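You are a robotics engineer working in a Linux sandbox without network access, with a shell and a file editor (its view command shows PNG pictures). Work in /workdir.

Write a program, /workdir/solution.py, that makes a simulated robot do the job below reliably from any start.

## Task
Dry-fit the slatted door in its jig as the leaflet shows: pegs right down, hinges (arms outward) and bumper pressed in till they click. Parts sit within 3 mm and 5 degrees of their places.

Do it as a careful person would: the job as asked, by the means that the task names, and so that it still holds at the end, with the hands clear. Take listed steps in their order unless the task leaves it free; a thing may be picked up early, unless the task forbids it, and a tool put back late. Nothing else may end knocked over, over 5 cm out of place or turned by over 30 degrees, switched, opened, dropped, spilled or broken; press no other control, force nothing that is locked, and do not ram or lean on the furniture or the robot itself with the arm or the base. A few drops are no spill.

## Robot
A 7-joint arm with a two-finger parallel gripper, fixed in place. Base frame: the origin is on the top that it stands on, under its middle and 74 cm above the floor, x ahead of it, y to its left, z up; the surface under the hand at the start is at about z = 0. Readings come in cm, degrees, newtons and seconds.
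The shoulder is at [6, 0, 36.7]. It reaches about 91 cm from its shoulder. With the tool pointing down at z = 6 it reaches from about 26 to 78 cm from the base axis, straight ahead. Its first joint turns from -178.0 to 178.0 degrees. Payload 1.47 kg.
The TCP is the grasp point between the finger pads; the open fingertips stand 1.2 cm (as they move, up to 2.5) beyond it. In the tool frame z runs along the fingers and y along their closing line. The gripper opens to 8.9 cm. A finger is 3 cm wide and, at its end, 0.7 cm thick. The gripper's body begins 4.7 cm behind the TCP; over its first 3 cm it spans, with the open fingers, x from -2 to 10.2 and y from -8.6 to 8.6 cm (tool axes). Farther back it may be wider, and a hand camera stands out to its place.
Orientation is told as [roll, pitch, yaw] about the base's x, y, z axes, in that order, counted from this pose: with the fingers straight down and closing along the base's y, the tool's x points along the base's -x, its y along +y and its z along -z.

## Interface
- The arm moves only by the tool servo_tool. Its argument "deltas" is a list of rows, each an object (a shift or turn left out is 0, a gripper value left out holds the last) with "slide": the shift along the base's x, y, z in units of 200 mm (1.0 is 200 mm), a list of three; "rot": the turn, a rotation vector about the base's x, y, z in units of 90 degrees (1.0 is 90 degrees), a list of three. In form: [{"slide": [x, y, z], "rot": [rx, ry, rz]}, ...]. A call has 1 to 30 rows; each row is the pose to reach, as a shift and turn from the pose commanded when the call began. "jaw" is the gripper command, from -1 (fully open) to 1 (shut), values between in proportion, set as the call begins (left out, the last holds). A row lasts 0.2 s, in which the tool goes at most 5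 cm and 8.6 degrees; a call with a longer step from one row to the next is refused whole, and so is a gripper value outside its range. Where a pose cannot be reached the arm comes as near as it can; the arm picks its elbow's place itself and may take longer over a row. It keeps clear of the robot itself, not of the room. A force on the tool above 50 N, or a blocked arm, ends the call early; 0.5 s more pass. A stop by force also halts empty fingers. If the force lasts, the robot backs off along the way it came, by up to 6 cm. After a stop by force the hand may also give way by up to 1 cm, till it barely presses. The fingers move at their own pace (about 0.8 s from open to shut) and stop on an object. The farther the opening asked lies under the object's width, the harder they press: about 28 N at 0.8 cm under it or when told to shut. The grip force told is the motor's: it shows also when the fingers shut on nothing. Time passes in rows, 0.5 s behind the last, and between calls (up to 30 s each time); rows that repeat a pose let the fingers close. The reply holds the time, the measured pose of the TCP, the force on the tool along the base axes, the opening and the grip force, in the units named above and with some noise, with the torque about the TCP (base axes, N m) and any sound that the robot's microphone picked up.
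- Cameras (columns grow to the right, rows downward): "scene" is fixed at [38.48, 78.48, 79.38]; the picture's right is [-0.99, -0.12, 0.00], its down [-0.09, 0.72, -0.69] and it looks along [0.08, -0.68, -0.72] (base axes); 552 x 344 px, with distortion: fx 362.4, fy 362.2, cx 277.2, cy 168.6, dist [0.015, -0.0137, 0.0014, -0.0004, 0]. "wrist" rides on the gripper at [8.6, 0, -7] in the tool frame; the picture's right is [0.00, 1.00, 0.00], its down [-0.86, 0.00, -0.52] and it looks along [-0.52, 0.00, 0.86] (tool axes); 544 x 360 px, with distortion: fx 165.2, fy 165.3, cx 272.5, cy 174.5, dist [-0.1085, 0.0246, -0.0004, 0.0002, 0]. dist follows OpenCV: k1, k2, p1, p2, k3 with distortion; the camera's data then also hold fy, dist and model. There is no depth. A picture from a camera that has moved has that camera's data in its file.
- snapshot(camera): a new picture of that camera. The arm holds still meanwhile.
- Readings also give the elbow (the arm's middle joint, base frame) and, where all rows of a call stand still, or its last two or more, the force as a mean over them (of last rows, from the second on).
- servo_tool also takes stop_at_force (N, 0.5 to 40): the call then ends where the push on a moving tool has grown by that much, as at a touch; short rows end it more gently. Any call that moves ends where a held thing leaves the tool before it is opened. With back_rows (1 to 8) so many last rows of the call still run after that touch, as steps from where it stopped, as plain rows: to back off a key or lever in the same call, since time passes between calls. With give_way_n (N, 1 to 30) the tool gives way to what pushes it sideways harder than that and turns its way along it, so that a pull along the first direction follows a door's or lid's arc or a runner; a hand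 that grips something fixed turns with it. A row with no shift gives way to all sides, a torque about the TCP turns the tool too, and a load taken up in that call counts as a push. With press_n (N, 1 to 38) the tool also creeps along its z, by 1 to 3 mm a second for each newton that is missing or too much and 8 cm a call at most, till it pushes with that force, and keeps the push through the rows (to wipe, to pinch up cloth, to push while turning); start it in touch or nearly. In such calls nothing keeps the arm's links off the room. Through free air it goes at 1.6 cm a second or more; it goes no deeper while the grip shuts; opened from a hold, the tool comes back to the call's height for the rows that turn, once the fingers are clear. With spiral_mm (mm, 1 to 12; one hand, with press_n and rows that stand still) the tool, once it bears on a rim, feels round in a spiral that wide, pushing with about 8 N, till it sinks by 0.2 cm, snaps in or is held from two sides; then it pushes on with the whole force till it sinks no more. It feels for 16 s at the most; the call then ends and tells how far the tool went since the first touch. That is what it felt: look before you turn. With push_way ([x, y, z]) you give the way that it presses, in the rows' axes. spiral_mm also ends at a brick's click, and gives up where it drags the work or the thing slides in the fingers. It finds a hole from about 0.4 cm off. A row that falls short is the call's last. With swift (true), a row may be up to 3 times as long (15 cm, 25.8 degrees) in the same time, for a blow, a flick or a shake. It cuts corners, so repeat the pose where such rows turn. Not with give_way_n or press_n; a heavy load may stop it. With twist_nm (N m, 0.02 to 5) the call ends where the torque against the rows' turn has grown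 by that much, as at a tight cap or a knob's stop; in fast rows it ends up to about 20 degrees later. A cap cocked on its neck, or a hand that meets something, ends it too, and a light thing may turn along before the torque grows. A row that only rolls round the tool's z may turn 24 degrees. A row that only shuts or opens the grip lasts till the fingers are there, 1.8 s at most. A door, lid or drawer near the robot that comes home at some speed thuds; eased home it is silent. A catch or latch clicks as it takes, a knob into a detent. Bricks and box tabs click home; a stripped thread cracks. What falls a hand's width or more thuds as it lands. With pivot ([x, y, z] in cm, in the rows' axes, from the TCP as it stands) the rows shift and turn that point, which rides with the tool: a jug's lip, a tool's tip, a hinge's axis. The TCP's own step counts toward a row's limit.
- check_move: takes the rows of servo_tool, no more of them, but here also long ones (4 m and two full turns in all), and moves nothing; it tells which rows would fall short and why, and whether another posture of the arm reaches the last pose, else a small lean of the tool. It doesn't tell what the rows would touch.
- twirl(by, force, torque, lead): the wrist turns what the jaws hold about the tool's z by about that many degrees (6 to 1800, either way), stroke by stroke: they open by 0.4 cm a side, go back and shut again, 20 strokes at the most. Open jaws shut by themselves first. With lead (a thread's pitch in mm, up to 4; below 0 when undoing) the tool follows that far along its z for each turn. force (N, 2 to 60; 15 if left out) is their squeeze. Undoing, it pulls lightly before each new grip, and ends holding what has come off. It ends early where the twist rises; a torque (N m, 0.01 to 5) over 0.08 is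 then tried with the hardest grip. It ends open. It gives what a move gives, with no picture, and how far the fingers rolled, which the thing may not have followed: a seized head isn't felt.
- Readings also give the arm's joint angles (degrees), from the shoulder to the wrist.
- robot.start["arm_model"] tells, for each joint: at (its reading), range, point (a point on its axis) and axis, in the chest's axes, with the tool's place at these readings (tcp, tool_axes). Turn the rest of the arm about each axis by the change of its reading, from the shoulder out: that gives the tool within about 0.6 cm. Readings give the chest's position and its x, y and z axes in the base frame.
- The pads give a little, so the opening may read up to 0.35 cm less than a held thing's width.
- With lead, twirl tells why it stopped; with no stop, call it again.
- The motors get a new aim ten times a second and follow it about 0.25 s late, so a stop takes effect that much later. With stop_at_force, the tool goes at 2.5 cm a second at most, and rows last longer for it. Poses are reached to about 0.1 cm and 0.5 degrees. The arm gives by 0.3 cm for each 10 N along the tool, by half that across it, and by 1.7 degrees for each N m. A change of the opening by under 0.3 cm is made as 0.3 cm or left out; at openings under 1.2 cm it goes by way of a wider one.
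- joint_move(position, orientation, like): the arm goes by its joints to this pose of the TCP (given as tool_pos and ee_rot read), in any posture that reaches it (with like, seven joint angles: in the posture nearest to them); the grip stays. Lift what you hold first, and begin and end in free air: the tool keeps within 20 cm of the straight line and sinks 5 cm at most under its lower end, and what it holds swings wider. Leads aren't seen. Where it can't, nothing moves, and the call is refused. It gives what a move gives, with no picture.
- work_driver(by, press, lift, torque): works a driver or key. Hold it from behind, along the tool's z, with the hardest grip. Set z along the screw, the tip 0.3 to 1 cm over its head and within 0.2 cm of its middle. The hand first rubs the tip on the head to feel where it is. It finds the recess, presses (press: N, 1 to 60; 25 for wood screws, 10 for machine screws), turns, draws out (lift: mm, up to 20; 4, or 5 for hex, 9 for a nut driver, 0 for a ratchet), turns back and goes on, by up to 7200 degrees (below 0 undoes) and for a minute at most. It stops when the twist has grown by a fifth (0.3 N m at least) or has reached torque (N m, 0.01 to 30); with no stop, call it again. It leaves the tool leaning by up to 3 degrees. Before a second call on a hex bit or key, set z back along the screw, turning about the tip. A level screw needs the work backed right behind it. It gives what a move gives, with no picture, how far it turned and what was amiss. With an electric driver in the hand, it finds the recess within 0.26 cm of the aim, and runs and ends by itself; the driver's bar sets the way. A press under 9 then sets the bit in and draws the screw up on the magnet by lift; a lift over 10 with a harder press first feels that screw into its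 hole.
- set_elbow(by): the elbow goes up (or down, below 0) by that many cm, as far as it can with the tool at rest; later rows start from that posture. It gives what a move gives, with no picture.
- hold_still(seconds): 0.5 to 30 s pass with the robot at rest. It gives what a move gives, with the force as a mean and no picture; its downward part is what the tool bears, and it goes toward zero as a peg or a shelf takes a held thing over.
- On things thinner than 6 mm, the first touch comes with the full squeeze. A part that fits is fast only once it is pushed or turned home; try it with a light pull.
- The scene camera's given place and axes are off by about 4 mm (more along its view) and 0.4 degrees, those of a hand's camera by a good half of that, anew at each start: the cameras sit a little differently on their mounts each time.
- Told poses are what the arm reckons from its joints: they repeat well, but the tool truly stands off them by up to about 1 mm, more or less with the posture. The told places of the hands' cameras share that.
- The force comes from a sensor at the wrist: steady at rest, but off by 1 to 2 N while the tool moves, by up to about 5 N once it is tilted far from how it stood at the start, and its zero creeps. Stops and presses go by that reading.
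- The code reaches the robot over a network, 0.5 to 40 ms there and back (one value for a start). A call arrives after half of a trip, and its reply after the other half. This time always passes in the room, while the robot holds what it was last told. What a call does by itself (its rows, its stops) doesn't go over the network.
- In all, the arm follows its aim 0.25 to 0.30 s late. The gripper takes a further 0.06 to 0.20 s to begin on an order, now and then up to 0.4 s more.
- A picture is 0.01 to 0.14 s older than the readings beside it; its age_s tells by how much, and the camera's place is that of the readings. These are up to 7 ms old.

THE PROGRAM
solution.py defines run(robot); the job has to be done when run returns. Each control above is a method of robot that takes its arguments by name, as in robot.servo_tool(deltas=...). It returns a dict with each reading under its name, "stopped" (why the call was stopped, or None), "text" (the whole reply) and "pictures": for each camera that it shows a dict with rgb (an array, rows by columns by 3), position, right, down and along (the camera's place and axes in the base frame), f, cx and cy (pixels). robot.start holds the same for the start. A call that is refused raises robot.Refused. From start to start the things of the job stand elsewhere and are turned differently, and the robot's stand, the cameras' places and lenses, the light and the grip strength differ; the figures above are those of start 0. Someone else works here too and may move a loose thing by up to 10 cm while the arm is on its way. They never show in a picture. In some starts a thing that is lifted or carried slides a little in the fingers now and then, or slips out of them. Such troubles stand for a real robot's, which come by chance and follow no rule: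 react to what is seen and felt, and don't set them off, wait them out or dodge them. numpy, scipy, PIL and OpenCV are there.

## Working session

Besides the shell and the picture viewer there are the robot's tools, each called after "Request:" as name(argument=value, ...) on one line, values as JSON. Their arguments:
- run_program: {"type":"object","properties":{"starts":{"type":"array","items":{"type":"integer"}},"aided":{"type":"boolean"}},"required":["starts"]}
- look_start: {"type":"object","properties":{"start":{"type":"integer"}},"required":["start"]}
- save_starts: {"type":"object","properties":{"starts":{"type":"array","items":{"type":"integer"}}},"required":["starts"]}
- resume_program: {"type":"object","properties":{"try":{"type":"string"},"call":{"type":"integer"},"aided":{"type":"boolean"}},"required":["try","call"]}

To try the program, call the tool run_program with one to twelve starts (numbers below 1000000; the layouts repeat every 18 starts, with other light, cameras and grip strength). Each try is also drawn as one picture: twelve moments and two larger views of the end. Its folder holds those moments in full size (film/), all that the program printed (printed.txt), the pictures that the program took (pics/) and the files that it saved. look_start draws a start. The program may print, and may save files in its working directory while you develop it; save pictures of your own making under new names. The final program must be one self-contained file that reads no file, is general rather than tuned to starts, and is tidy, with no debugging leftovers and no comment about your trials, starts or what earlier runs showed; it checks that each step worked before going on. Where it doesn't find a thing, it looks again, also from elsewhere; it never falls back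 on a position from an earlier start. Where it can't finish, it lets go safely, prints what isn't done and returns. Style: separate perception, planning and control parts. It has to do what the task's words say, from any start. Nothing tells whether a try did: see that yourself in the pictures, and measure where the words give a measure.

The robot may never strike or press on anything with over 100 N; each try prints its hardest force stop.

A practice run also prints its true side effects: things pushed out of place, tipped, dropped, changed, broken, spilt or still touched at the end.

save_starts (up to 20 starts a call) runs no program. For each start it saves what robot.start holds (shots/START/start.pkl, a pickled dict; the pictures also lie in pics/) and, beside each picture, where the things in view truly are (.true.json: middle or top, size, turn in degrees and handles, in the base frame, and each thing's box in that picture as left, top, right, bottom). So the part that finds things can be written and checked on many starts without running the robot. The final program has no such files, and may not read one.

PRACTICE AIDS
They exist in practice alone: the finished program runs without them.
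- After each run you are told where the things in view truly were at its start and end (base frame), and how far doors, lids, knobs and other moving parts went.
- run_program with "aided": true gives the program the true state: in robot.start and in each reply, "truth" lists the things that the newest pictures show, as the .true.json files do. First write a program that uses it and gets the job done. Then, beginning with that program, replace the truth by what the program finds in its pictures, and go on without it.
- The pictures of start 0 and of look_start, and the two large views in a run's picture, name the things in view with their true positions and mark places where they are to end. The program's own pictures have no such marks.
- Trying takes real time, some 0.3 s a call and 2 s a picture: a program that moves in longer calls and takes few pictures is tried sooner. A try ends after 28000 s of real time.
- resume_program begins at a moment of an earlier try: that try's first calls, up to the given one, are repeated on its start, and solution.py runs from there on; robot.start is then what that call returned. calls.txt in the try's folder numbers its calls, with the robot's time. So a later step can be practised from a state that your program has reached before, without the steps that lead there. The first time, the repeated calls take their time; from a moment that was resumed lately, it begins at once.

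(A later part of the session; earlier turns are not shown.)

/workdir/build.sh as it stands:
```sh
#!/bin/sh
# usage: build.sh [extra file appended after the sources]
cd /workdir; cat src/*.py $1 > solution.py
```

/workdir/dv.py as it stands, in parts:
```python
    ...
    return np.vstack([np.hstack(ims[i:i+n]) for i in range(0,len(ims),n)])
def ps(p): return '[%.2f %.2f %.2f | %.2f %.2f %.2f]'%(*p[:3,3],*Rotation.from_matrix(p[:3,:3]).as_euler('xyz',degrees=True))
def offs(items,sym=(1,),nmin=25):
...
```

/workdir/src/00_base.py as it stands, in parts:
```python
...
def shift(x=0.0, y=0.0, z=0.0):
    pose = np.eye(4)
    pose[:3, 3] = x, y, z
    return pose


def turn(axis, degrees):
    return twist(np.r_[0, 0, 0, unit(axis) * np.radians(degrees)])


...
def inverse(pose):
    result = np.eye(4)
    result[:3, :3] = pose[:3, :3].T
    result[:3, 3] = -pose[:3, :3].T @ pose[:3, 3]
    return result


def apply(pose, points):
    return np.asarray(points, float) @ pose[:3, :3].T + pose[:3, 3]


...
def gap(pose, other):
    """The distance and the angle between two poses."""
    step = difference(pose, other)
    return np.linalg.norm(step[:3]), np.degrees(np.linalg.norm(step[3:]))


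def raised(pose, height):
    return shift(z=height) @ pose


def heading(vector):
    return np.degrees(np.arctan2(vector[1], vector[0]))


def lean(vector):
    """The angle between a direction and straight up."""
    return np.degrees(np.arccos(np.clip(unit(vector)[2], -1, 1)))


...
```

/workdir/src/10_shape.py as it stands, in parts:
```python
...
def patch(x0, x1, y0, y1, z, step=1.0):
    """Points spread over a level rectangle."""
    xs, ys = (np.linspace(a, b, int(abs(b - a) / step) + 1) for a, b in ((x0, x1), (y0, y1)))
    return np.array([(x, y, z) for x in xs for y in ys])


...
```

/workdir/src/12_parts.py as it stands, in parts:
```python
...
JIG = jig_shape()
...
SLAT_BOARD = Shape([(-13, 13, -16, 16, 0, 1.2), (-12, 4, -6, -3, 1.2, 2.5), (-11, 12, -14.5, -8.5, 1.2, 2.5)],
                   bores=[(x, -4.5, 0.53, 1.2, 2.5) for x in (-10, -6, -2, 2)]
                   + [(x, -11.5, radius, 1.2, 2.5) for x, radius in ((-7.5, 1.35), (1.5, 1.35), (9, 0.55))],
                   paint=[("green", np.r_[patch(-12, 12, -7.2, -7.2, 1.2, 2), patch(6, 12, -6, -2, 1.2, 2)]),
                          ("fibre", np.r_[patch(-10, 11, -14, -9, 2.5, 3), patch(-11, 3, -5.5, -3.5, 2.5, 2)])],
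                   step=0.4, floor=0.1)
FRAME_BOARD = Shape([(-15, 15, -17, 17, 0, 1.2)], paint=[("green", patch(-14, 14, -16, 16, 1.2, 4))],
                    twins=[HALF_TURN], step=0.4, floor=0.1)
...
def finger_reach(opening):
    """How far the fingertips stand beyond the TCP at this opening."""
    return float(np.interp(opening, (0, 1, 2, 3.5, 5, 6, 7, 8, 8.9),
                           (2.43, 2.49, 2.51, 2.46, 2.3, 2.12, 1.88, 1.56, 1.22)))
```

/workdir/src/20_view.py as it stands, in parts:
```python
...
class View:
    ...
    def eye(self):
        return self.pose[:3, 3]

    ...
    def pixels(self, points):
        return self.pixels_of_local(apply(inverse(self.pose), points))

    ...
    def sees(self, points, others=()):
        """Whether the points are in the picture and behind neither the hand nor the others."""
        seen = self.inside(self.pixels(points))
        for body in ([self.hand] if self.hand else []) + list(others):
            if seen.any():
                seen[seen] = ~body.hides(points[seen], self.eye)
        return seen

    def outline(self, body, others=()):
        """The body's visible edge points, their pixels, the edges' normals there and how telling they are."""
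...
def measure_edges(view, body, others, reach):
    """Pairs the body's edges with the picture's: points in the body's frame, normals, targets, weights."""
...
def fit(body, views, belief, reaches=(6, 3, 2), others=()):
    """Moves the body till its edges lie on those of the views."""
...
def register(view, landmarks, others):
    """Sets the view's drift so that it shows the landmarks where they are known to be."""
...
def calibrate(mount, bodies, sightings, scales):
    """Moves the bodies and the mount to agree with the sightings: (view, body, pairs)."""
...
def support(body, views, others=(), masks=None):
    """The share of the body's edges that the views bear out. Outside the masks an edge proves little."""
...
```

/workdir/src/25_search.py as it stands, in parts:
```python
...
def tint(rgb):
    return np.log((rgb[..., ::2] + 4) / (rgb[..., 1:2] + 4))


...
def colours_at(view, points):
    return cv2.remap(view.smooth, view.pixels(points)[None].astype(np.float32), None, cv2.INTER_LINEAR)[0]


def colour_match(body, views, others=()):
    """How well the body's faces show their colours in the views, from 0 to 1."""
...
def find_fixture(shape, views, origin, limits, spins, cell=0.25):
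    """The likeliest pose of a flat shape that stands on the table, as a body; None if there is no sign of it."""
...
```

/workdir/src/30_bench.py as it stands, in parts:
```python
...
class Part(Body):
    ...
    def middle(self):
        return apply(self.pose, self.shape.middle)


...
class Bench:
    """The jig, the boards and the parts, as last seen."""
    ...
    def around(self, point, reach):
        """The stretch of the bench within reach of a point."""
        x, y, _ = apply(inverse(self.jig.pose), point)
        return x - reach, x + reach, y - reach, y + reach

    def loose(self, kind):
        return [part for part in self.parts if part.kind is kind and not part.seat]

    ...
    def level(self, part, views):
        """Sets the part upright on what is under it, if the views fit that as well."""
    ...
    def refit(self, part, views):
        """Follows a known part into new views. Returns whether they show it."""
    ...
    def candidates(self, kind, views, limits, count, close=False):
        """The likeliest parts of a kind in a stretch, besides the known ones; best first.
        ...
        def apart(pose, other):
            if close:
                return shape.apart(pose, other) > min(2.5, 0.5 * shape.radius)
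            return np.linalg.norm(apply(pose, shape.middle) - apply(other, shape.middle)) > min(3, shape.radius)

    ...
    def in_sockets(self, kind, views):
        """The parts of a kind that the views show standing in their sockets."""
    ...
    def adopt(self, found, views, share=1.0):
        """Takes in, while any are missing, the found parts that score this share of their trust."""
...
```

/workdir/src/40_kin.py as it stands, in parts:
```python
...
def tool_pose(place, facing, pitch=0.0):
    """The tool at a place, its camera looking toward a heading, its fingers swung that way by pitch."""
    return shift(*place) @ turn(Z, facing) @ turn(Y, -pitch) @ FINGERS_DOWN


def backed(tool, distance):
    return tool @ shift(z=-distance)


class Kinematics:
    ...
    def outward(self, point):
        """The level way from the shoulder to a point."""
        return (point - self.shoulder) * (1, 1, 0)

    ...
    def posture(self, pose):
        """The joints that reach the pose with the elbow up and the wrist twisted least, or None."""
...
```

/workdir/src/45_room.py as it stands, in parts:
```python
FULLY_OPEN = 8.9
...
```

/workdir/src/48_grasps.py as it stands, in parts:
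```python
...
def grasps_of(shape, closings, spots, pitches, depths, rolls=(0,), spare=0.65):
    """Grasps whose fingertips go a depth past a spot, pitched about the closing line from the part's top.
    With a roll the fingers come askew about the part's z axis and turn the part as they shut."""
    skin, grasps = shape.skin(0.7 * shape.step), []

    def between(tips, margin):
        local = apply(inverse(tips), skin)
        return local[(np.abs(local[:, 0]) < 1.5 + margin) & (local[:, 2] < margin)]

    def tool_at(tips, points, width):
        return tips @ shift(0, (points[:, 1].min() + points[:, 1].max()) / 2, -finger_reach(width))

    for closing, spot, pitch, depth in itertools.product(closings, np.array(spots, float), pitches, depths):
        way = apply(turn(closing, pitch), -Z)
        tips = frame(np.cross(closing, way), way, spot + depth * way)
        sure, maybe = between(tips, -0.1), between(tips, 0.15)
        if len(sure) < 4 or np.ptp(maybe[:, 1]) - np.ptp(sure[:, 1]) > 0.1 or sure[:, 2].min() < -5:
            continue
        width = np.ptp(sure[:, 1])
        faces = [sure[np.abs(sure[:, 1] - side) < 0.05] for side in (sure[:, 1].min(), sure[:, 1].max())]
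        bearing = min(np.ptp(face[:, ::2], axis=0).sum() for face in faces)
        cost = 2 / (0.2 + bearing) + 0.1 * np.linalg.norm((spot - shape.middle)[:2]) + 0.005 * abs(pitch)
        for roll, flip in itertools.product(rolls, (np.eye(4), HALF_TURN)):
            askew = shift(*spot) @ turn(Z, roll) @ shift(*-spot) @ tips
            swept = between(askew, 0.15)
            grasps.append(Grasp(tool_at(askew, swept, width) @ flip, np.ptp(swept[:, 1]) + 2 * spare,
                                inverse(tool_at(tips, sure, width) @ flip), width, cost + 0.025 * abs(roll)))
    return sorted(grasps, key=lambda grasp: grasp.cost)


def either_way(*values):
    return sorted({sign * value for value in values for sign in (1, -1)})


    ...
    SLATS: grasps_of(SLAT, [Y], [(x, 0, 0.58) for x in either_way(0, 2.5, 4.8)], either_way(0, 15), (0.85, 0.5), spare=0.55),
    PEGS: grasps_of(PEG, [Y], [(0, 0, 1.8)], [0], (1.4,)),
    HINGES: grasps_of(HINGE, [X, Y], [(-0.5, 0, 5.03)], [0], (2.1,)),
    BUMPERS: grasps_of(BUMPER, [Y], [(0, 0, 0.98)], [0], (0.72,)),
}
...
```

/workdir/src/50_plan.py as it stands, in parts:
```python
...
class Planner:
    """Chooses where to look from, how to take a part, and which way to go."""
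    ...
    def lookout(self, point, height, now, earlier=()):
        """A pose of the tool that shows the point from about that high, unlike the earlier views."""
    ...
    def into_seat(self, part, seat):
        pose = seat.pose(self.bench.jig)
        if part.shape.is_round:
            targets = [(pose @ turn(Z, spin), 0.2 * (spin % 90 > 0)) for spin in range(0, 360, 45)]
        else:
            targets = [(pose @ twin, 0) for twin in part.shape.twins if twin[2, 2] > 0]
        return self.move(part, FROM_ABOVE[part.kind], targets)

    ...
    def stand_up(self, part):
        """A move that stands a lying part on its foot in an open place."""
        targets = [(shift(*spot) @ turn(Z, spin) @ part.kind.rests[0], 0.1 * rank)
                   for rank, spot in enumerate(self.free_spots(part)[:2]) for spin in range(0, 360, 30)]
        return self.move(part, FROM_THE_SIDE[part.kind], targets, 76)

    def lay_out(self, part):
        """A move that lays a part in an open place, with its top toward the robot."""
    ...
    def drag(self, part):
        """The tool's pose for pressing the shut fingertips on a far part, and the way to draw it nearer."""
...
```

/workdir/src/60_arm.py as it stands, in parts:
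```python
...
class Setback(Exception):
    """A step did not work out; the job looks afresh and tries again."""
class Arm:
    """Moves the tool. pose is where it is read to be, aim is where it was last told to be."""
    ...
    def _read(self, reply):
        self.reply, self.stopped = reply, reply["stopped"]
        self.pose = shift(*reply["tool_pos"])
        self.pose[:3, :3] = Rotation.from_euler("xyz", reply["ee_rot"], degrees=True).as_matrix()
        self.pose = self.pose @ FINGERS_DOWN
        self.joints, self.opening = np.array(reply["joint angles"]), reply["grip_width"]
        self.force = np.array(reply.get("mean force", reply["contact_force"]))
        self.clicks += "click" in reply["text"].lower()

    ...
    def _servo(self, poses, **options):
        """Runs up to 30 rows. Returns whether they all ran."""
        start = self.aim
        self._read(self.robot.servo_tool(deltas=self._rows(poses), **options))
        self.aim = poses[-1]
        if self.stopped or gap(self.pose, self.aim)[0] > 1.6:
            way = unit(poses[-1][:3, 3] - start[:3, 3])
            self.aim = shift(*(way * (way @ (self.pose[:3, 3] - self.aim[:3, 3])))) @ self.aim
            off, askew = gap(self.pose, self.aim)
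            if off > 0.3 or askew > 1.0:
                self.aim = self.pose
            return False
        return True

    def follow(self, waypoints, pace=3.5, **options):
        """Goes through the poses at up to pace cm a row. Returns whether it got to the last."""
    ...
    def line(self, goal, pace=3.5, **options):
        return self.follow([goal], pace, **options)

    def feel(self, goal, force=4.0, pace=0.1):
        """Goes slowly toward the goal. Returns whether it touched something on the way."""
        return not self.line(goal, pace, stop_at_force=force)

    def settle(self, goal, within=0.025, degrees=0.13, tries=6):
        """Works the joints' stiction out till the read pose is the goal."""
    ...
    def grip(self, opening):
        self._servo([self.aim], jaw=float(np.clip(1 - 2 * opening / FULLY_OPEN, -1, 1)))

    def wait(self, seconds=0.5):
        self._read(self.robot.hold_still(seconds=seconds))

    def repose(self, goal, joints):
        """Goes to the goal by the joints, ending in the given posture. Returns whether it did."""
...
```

```bash
cd /workdir && python - <<'E'
p='src/48_grasps.py'; s=open(p).read()
s=s.replace("+ 0.1 * np.linalg.norm((spot - shape.middle)[:2]) + 0.005 * abs(pitch)","+ 0.1 * np.linalg.norm((spot - shape.middle)[:2]) + 0.025 * min(abs(pitch), 30)")
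s=s.replace("[(0, 0, 1.8)], [0], (1.4,)),","[(0, 0, 1.8)], either_way(0, 10, 20), (1.4, 1.0)),")
s=s.replace("[(-0.5, 0, 5.03)], [0], (2.1,)),","[(-0.5, 0, 5.03)], either_way(0, 15), (2.1,)),")
s=s.replace("[(0, 0, 0.98)], [0], (0.72,)),","[(0, 0, 0.98)], either_way(0, 10), (0.72, 0.5)),")
open(p,'w').write(s)
p='src/60_arm.py'; s=open(p).read()
s=s.replace('''    def wait(self''','''    def press(self, force, rows=5, **options):
        """Pushes straight down with a force. The aim creeps meanwhile, so it is taken up afresh."""
        start = self.pose
        self._servo([self.aim] * rows, press_n=force, push_way=[0, 0, -1], **options)
        self.aim = self.pose
        return start[2, 3] - self.pose[2, 3]

    def raise_elbow(self):
        try:
            self._read(self.robot.set_elbow(by=25))
        except self.robot.Refused:
            pass

    def wait(self''')
s=s.replace('''        self.aim = poses[-1]
        if self.stopped''','''        self.aim = poses[-1]
        trace(options, len(poses), self)  #dev
        if self.stopped''')
open(p,'w').write(s)
E
cat > src/65_scout.py <<'E'
# ======================================================================================
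# Control: going about and looking
# ======================================================================================

# Places in the jig's frame to look at, and from how high, for each side of the bench.
STATIONS = {FRAME_SIDE: [(-24, 3, 22), (-28, -3, 22), (-40, 3, 22), (-42, -3, 22)],
            SLAT_SIDE: [(28, 6, 20), (32, 4, 20), (22, -10, 16), (22, -14, 16), (36, -14, 16), (36, -10, 16)],
            JIG_TOP: [(0, 8, 20), (0, -10, 20), (0, -2, 22)]}


class Scout:
    """Takes the hand about, and keeps the bench up to date with what its camera shows."""

    def __init__(self, arm, bench, planner):
        self.arm, self.bench, self.planner = arm, bench, planner

    def travel(self, goal, part=None):
        """Takes the tool to the goal, clear of everything; part is in the hand."""
        arm, joints = self.arm, self.planner.kinematics.posture(goal)
        if joints is None:
            raise Setback("a pose is out of reach")
        for _ in range(3):
            path = self.planner.path(arm.joints, arm.aim, goal, joints, arm.opening, part)
            held = part and inverse(arm.aim) @ part.pose
            arrived = arm.follow(path, 2.5 if part else 3.5)
            if part:
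                if arm.opening < 0.3 or "leaves" in str(arm.stopped):
                    raise Setback(f"the {part.kind.name} slipped out")
                part.pose = arm.pose @ held
            if arrived and abs(arm.joints[2]) > 25:
                arm.raise_elbow()
                log('elbow', arm.joints.round(), joints.round(), '%.2f %.2f' % gap(arm.pose, goal))  #dev
            if arrived and (part or np.abs(arm.joints - joints).max() < 60):
                return
            log('travel trouble', arrived, arm.stopped, arm.joints.round(), joints.round())  #dev
            self._untangle()
        raise Setback("the arm did not get there")

    def _untangle(self):
        """Brings the arm into its usual posture, high over the jig."""
        arm = self.arm
        arm.line(raised(arm.aim, max(0, 24 - arm.aim[2, 3])))
        place = self.bench.at(0, -6, 32)
        inward = heading(-self.planner.kinematics.outward(place))
        goal = tool_pose(place, inward)
        arm.repose(goal, self.planner.kinematics.posture(goal))

    def view(self):
        view = self.arm.view()
        register(view, self.bench.landmarks, self.bench.bodies)
        return view

    def look(self, point, height, earlier=(), take=None):
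        """A new view of a point, unlike the earlier ones, in a list; empty if there is no way to it."""
        tool = self.planner.lookout(point, height, self.arm.aim, earlier)
        if tool is None:
            return []
        if self.arm.opening < 8:
            self.arm.grip(FULLY_OPEN)
        self.travel(tool)
        return [(take or self.view)()]

    def tour(self, side, take=None):
        views = []
        for x, y, height in STATIONS[side]:
            views += self.look(self.bench.at(x, y, 2), height, views[-1:], take)
        return views

    def find_jig(self):
        """Finds the jig in the scene camera's picture; if the arm is in the way, it moves aside."""
        arm = self.arm
        arm.line(raised(arm.aim, max(0, 36 - arm.aim[2, 3])))
        for swing in (0, 35, -70):
            arm.line(turn(Z, swing) @ arm.aim)
            view = arm.view("scene")
            jig = find_fixture(JIG, [view], np.eye(4), (-20, 85, -75, 75), np.arange(0, 360, 4), 0.8)
            if jig and support(jig, [view]) > 0.35 and colour_match(jig, [view]) > 0.4:
                self.bench.jig = jig
                return
        raise Setback("the jig is not to be seen")

    def survey(self):
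        """Finds the jig, the boards and the parts, and how the hand's camera sits and tints."""
        bench, mount, views, sightings = self.bench, self.arm.mounts["wrist"], [], []
        self.find_jig()
        self._untangle()
        for _ in range(3):
            views += self.look(bench.at(0, 0, 2), 22, views, self.arm.view)
        for view in views:
            jig = find_fixture(JIG, [view], bench.jig.pose, (-6, 6, -6, 6), np.arange(-4, 5))
            if jig and support(jig, [view]) > 0.45:
                sightings.append((view, bench.jig, measure_edges(view, jig, [], 2)))
        if len(sightings) < 2:
            raise Setback("the jig is not where it seemed")
        calibrate(mount, [bench.jig], sightings, (60, 30, 10, 5, 3, 1, 1))
        pad = apply(bench.jig.pose, patch(-6, 6, -10, 10, 2.6))
        mount.grey = np.median(np.concatenate([tint(colours_at(view, pad[view.sees(pad)])) for view in views]), axis=0)
        bench.boards, toured = [], {}
        for side, shape, x in ((SLAT_SIDE, SLAT_BOARD, 30), (FRAME_SIDE, FRAME_BOARD, -32)):
            toured[side] = self.tour(side, self.arm.view)
            board = find_fixture(shape, toured[side], bench.jig.pose, (x - 8, x + 8, -8, 8), np.arange(-12, 13, 2))
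            bench.boards += [board] if board else []
            views += toured[side]
        for reach in (4, 2):
            sightings = [(view, body, measure_edges(view, body, bench.bodies, reach))
                         for view in views for body in bench.landmarks]
            calibrate(mount, bench.landmarks, sightings, (2, 1, 0.7))
        for view in views:
            register(view, bench.landmarks, bench.bodies)
        for kind in KINDS:
            self._take_stock(kind, toured[kind.home], kind.home)
        report(self)  #dev

    def _take_stock(self, kind, views, limits):
        """Adds the missing parts of a kind that the views show plainly; returns the doubtful sightings."""
        bench = self.bench
        bench.adopt(bench.in_sockets(kind, views), views)
        if not bench.missing(kind):
            return []
        found = bench.candidates(kind, views, limits, 5 + bench.missing(kind))
        log('stock', kind.name, brief(bench, found))  #dev
        sure = bench.adopt([part for part in found if not kind.is_small or part.middle[2] > 0], views, 1.25 if kind.is_small else 1)
        return [part for part in found if part not in sure and part.score > 0.4 * kind.trust]

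    def inspect(self, kind, point, reach):
        """Looks closely around a point for a part of the kind; adds and returns it, or None."""
        bench, views = self.bench, []
        for _ in range(3 if kind.is_small else 2):
            views += self.look(point, 13 if kind.is_small else 20, views)
        if not views:
            return None
        found = [part for part in bench.in_sockets(kind, views) if np.linalg.norm(part.middle - point) < reach]
        found += bench.candidates(kind, views, bench.around(point, reach), 16 if kind.is_small else 6, close=True)
        found.sort(key=lambda part: -part.score)
        log('inspect', kind.name, brief(bench, found[:6]))  #dev
        new = bench.adopt(found[:1], views)
        snap(kind.name, views, found[:1], bench)  #dev
        return new[0] if new else None

    def find_again(self, part, reach):
        """Forgets where the part was and looks for it around there. Returns it afresh, or None."""
        self.bench.parts.remove(part)
        return self.inspect(part.kind, part.middle, reach)

    def search(self, kind):
        """Goes over the whole bench, the kind's own side first, till it has found one more of the kind."""
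        for side in sorted(STATIONS, key=lambda side: (side != kind.home, side != JIG_TOP)):
            missing = self.bench.missing(kind)
            doubtful = self._take_stock(kind, self.tour(side), side)
            if self.bench.missing(kind) < missing:
                return
            for part in doubtful[:4]:
                if self.inspect(kind, part.middle, 3 + 0.3 * kind.shape.radius):
                    return
        raise Setback(f"no {kind.name} is to be seen")


E
cat > src/70_job.py <<'E'
# ======================================================================================
# Control: handling the parts
# ======================================================================================

class Hand:
    """Picks parts up, sets them down, and fits them into their seats."""

    def __init__(self, arm, bench, planner, scout):
        self.arm, self.bench, self.planner, self.scout = arm, bench, planner, scout
        self.part = self.grasp = self.held = None
        self.drift = np.eye(4)

    def _reckoned(self, tool):
        """The pose to tell the arm so that the tool truly gets there."""
        return inverse(self.drift) @ tool

    def pick(self, move):
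        """Takes the part after a last look at it."""
        arm, part, grasp = self.arm, move.part, move.grasp
        part.pose = move.stance
        self.scout.travel(backed(part.pose @ grasp.entry, 5))
        arm.grip(grasp.opening + 1.5 * part.kind.is_small)
        view = self.scout.view()
        shown = self.bench.refit(part, [view])
        log('last look', part.kind.name, '%.2f' % part.score, 'moved %.2f %.1f' % gap(part.pose, move.stance))  #dev
        snap('last', [view], [part], self.bench)  #dev
        if not shown or part.shape.apart(part.pose, move.stance) > 0.6:
            raise Astray(part)
        self.drift = view.drift
        entry = self._reckoned(part.pose @ grasp.entry)
        if part.kind.is_small:
            arm.grip(grasp.opening)
        if arm.feel(entry, 7, 0.3):
            arm.line(backed(arm.aim, 4))
            raise Astray(part)
        arm.settle(entry, 0.04, 0.4, 3)
        arm.grip(0)
        log('gripped %.2f of %.2f' % (arm.opening, grasp.width), arm.force, 'off %.2f %.2f' % gap(arm.pose, entry))  #dev
        if not -0.45 < arm.opening - grasp.width < 0.3 + 0.5 * (grasp.opening - grasp.width) * (not part.is_level):
            arm.grip(grasp.opening)
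            arm.line(backed(arm.aim, 5))
            raise Astray(part)
        self.part, self.grasp = part, grasp
        self.held = shift(*(inverse(arm.pose) @ entry)[:3, 3] * (1, 0, 1)) @ grasp.held
        part.pose = self.drift @ arm.pose @ self.held
        arm.line(raised(arm.aim, part.kind.entry + 0.7), 0.6)
        self._still_holding()

    def _still_holding(self):
        self.part.pose = self.drift @ self.arm.pose @ self.held
        if self.arm.opening < self.grasp.width - 0.6:
            raise Setback(f"the {self.part.kind.name} slipped out")

    def measure(self):
        """Looks how the part sits in the fingers, and where the hand truly is."""
        part, view = self.part, self.scout.view()
        self.drift = view.drift
        tool = self.drift @ self.arm.pose
        axes = block_diag(tool[:3, :3], tool[:3, :3])
        belief = axes @ np.diag(1 / np.array([0.08, 0.05, 0.05, *np.radians([0.4, 1.0, 0.4])]) ** 2) @ axes.T
        part.pose = tool @ self.held
        fit(part, [view], belief, (6, 3, 2), self.bench.bodies)
        part.score = support(part, [view], self.bench.bodies)
        log('in hand %.2f' % part.score, ps(inverse(tool) @ part.pose @ inverse(self.held)), 'drift %.2f %.2f' % gap(tool, self.arm.pose))  #dev
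        snap('held', [view], [part], self.bench)  #dev
        self.held = inverse(tool) @ part.pose

    def carry(self, target, height):
        """Brings the part to that height over the target."""
        self.part.pose = self.arm.aim @ self.held
        self.scout.travel(raised(target @ inverse(self.held), height), self.part)
        self._still_holding()

    def let_go(self):
        arm, part = self.arm, self.part
        part.pose = self.drift @ arm.pose @ self.held
        arm.grip(self.grasp.opening)
        self.part = None
        arm.line(backed(arm.aim, 2), 0.5)
        arm.line(backed(arm.aim, 3))

    def lower(self, target, height):
        """Lowers the part from a height onto the target. Returns how far above it the part has touched."""
        arm, goal = self.arm, self._reckoned(target @ inverse(self.held))
        arm.line(raised(goal, height), 0.5)
        arm.settle(raised(goal, height))
        log('  settled', ps(inverse(arm.pose) @ raised(goal, height)))  #dev
        touched = arm.feel(raised(arm.aim, -height - 0.45), 4.5, 0.08)
        self._still_holding()
        log('  lowered', touched, ps(inverse(arm.pose) @ goal), arm.force, arm.reply['torque'])  #dev
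        return arm.pose[2, 3] - goal[2, 3]

    def set_down(self, target):
        """Sets the part down on an open place."""
        self.carry(target, 1.5)
        self.measure()
        self.lower(target, 0.8)
        self.let_go()

    def insert(self, seat, target):
        """Brings the part into its seat and lets go of it."""
        arm, entry = self.arm, seat.kind.entry
        twin = inverse(seat.pose(self.bench.jig)) @ target
        self.carry(target, entry + 0.8)
        for _ in range(3):
            self.measure()
            above = self.lower(seat.pose(self.bench.jig) @ twin, entry + 0.25)
            if above > entry - 0.3 and seat.kind.is_small:
                above -= arm.press(10, spiral_mm=3)
                log('  spiral %.2f' % above, arm.reply['text'][:300])  #dev
            if above < (entry - 0.35 if seat.kind.is_small else 0.2):
                break
            arm.line(raised(arm.aim, entry + 0.6 - above), 0.5)
        self.let_go()

    def push_home(self, part, seat):
        """Presses on the part's top with the shut fingertips, harder step by step, till it is home."""
        arm = self.arm
        top = apply(seat.pose(self.bench.jig), (-0.2 * (part.kind is HINGES), 0, part.shape.high[2]))
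        tool = arm.aim.copy()
        tool[:3, 3] = top - finger_reach(0) * tool[:3, 2]
        tool = self._reckoned(tool)
        clicks = arm.clicks
        arm.grip(0)
        arm.line(raised(tool, part.middle[2] - apply(seat.pose(self.bench.jig), part.shape.middle)[2] + 0.8))
        arm.wait()
        free = arm.force[2]
        arm.feel(raised(tool, -0.5), 4, 0.1)
        log('  top at %.2f' % (arm.pose[2, 3] - tool[2, 3]), arm.force)  #dev
        for _ in range(14):
            arm.line(raised(arm.aim, -0.15), 0.1)
            log('    push %.2f %.1f' % (arm.pose[2, 3] - tool[2, 3], arm.force[2] - free), arm.clicks - clicks)  #dev
            if arm.force[2] - free > (15 if part.kind is PEGS else 42) or arm.clicks > clicks:
                break
        arm.line(raised(arm.aim, 4))

    def draw_nearer(self, part):
        """Draws a part that lies out of reach toward the robot, under the shut fingertips."""
        arm, plan = self.arm, self.planner.drag(part)
        if not plan:
            raise Setback(f"the {part.kind.name} cannot be reached")
        tool, way = plan
        self.scout.travel(backed(tool, 5))
        arm.grip(0)
        arm.line(raised(tool, 1))
        if arm.feel(raised(tool, -0.7), 4, 0.1):
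            start = arm.pose
            arm.line(shift(*way) @ arm.aim, 0.8, press_n=6, push_way=[0, 0, -1])
            log('dragged', ps(arm.pose), ps(start), arm.force, arm.stopped)  #dev
            arm.aim = arm.pose
            part.pose = shift(*(arm.pose - start)[:2, 3]) @ part.pose
        arm.line(raised(arm.aim, 4))


class Astray(Setback):
    """A part is not as it was last seen."""

    def __init__(self, part):
        super().__init__(f"the {part.kind.name} is not as it was seen")
        self.part = part


# ======================================================================================
# The job
# ======================================================================================

class Job:
    def __init__(self, robot):
        self.arm, self.bench = Arm(robot), Bench()
        self.planner = Planner(self.arm.kinematics, self.bench)
        self.scout = Scout(self.arm, self.bench, self.planner)
        self.hand = Hand(self.arm, self.bench, self.planner, self.scout)

    def is_home(self, part, seat):
        """Whether the part, as last seen, sits in the seat; if so it is booked there."""
        pose = seat.pose(self.bench.jig)
        log('  home?', part.kind.name, '%.2f' % part.score, ps(inverse(pose) @ part.pose), '%.2f' % part.shape.apart(part.pose, pose))  #dev
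        if part.shape.apart(part.pose, pose) > 0.28:
            return False
        twin = min(part.shape.twins, key=lambda twin: gap(part.pose @ twin, pose)[1])
        part.pose, part.seat, seat.part = part.pose @ twin, seat, part
        return True

    def check(self, part, seat):
        """Looks at the part that was just let go of."""
        views = [self.scout.view()] if not part.kind.is_small else []
        views += self.scout.look(part.middle, 14, views)
        part.is_level = False
        shown = self.bench.refit(part, views)
        snap('check', views, [part], self.bench)  #dev
        if not shown:
            raise Astray(part)
        self.bench.level(part, views)
        self.is_home(part, seat)

    def advance(self, seat):
        """Does the next thing that filling the seat takes."""
        bench, planner, hand, kind = self.bench, self.planner, self.hand, seat.kind
        if not bench.loose(kind):
            self.scout.search(kind)
        goal = seat.pose(bench.jig)[:3, 3]
        parts = sorted(bench.loose(kind), key=lambda part: np.linalg.norm(part.place - goal))
        if np.linalg.norm(parts[0].place - goal) < 1 and self.is_home(parts[0], seat):
            return
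        for part in parts:
            move = planner.into_seat(part, seat)
            if move:
                log('MOVE', kind.name, '%.2f' % move.cost, ps(inverse(bench.jig.pose) @ move.stance @ move.grasp.entry))  #dev
                hand.pick(move)
                hand.insert(seat, move.target)
                if kind.is_small:
                    hand.push_home(part, seat)
                    part.pose = move.target
                return self.check(part, seat)
        part = parts[0]
        if not kind.is_small:
            hand.draw_nearer(part)
            self.scout.find_again(part, 12)
            return
        part = self.scout.find_again(part, 3)
        if not part or planner.into_seat(part, seat):
            return
        move = planner.stand_up(part) or planner.lay_out(part)
        if not move:
            raise Setback(f"there is no way to take the {kind.name}")
        log('TURN', kind.name, '%.2f' % move.cost, ps(inverse(bench.jig.pose) @ move.stance @ move.grasp.entry), ps(inverse(bench.jig.pose) @ move.target @ inverse(move.grasp.held)))  #dev
        hand.pick(move)
        hand.set_down(move.target)
        self.scout.find_again(part, 4)

    def recover(self, setback):
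        """Lets go of what is held, and looks for the part that went astray."""
        part = getattr(setback, "part", None) or self.hand.part
        if self.hand.part:
            self.hand.let_go()
        if part in self.bench.parts:
            self.scout.find_again(part, 12)

    def fill(self, seat):
        for _ in range(8):
            try:
                self.advance(seat)
            except Setback as setback:
                log('SETBACK', setback)  #dev
                self.recover(setback)
            if seat.part:
                return True
        return False

    def run(self):
        self.scout.survey()
        for seat in self.bench.seats[:LIMIT]:
            if not self.fill(seat):
                print(f"Not done: a {seat.kind.name} and what follows it.")
                break
        self.arm.line(raised(self.arm.aim, 10))


def run(robot):
    Job(robot).run()
E
cat > x_dev.py <<'E'
import time as _time, traceback as _tb, warnings as _w
_w.simplefilter('ignore')
LIMIT = 99
_log = []; _state = {'n': 0, 'call': 0}
def log(*a):
    with open('log.txt', 'a') as f: print(_state['call'], *a, file=f)
def ps(p): return '[%.2f %.2f %.2f | %.1f %.1f %.1f]' % (*p[:3, 3], *Rotation.from_matrix(p[:3, :3]).as_euler('xyz', degrees=True))
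def brief(bench, parts): return ' '.join('%.2f(%.1f,%.1f,%.1f T%.0f)' % (c.score, *apply(inverse(bench.jig.pose), c.middle), lean(c.pose[:3, 2])) for c in parts)
def trace(options, n, arm):
    with open('trace.txt', 'a') as f: print(_state['call'], n, options, ps(arm.aim), arm.reply['tool_pos'], arm.force, arm.opening, arm.joints, arm.stopped, arm.reply['text'].split('\n')[0][:200] if not arm.reply['text'].startswith('time') else '', [l for l in arm.reply['text'].split('\n') if 'sound' in l or 'click' in l], file=f)
def report(scout):
    b = scout.bench
    log('jig', ps(b.jig.pose), 'mount', ps(scout.arm.mounts['wrist'].pose), [ps(inverse(b.jig.pose) @ x.pose) for x in b.boards])
    for k in KINDS: log('  ', k.name, brief(b, [p for p in b.parts if p.kind is k]))
def snap(name, views, parts, bench):
    ims = []
    for v in views:
        im = cv2.resize((255 * (v.rgb / 255.) ** .8).astype(np.uint8), None, fx=2, fy=2, interpolation=cv2.INTER_CUBIC)
        for b in parts:
            px = v.outline(b, bench.bodies)[1]
            for u in ((px + .5) * 2 - .5).round().astype(int): im[u[1]:u[1] + 2, u[0]:u[0] + 2] = (0, 255, 0)
        if parts and parts[0].kind.is_small:
            im = cv2.getRectSubPix(im, (300, 300), tuple(np.clip(v.pixels(parts[0].middle) * 2, 0, (1087, 719)).round()))
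        ims.append(im[::-1, ::-1, ::-1])
    cv2.imwrite('s%04d_%s.jpg' % (_state['call'], name.replace(' ', '_')), np.hstack(ims))
    import pickle
    with open('s%04d.pkl' % _state['call'], 'wb') as f:
        pickle.dump(dict(name=name, views=[dict(call=v.call, drift=v.drift, tool=v.tool, opening=v.opening) for v in views], mount=views[0].mount.pose, grey=views[0].mount.grey, jig=bench.jig.pose,
                         boards=[(x.shape is SLAT_BOARD, x.pose) for x in bench.boards], parts=[(p.kind.name, p.pose, p.seat and bench.seats.index(p.seat), p.is_level) for p in bench.parts], focus=[(p.kind.name, p.pose) for p in parts]), f)
class _Counted:
    def __init__(self, robot): self._r, self.start, self.Refused = robot, robot.start, robot.Refused
    def __getattr__(self, name):
        def call(**k):
            _state['call'] += 1
            return getattr(self._r, name)(**k)
        return call
_view = Arm.view
def _view2(self, *a, **k):
    v = _view(self, *a, **k); v.call = _state['call']; v.opening = self.opening; return v
Arm.view = _view2
_run = run
def run(robot):
    t = _time.time(); c = _time.process_time()
    try: _run(_Counted(robot))
    except Exception: print(_tb.format_exc()[-900:]); log(_tb.format_exc())
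    print('calls', _state['call'], 'real %.0f cpu %.0f' % (_time.time() - t, _time.process_time() - c), 'setbacks', open('log.txt').read().count('SETBACK'))
E
./build.sh x_dev.py && python -c "import solution"
```

```text
(no output)
```

Request:
run_program(starts=[0])

```text
start 0: the program ran to its end; ended at 821 s after 373 calls; force stops 0; side effects: none; picture: runs/009_start0/film.png
truly, at the start (base frame, cm): door jig middle [48.8, 7.8, 1.4], turned 135.0 degrees; hinge stile middle [68.9, -11.6, 2.1], turned 135.0 degrees; bumper stile middle [63.2, -5.9, 2.1], turned 135.0 degrees; half-lap rail middle [73.0, -18.5, 2.1], turned -135.0 degrees; half-lap rail middle [78.3, -23.8, 2.1], turned -135.0 degrees; walnut slat middle [29.6, 16.8, 1.8], turned -135.0 degrees; walnut slat middle [26.0, 20.4, 1.8], turned -135.0 degrees; walnut slat middle [22.5, 23.9, 1.8], turned -135.0 degrees; walnut slat middle [19.0, 27.4, 1.8], turned -135.0 degrees; walnut slat middle [15.4, 31.0, 1.8], turned -135.0 degrees; corner peg middle [37.8, 25.1, 3.0], turned 135.0 degrees; corner peg middle [35.0, 27.9, 3.0], turned 135.0 degrees; corner peg middle [32.2, 30.8, 3.0], turned 135.0 degrees; corner peg middle [29.3, 33.6, 3.0], turned 135.0 degrees; press-in hinge middle [40.9, 32.0, 4.5], turned 135.0 degrees; press-in hinge middle [34.5, 38.3, 4.5], turned 135.0 degrees
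truly, at the end (base frame, cm): door jig middle [48.8, 7.8, 1.4], turned 135.0 degrees; hinge stile middle [55.5, 1.0, 3.0], turned 135.0 degrees; bumper stile middle [63.2, -5.9, 2.1], turned 135.0 degrees; half-lap rail middle [73.0, -18.5, 2.1], turned -135.0 degrees; half-lap rail middle [78.3, -23.8, 2.1], turned -135.0 degrees; walnut slat middle [29.6, 16.8, 1.8], turned -135.0 degrees; walnut slat middle [26.0, 20.4, 1.8], turned -135.0 degrees; walnut slat middle [22.5, 23.9, 1.8], turned -135.0 degrees; walnut slat middle [19.0, 27.4, 1.8], turned -135.0 degrees; walnut slat middle [15.4, 31.0, 1.8], turned -135.0 degrees; corner peg middle [37.8, 25.1, 3.0], turned 135.0 degrees; corner peg middle [35.0, 27.9, 3.0], turned 135.0 degrees; corner peg middle [32.2, 30.8, 3.0], turned 135.0 degrees; corner peg middle [29.3, 33.6, 3.0], turned 135.0 degrees; press-in hinge middle [40.9, 32.0, 4.5], turned 135.0 degrees; press-in hinge middle [34.5, 38.3, 4.5], turned 135.0 degrees
Not done: a hinge stile and what follows it.
calls 373 real 638 cpu 70 setbacks 8
```

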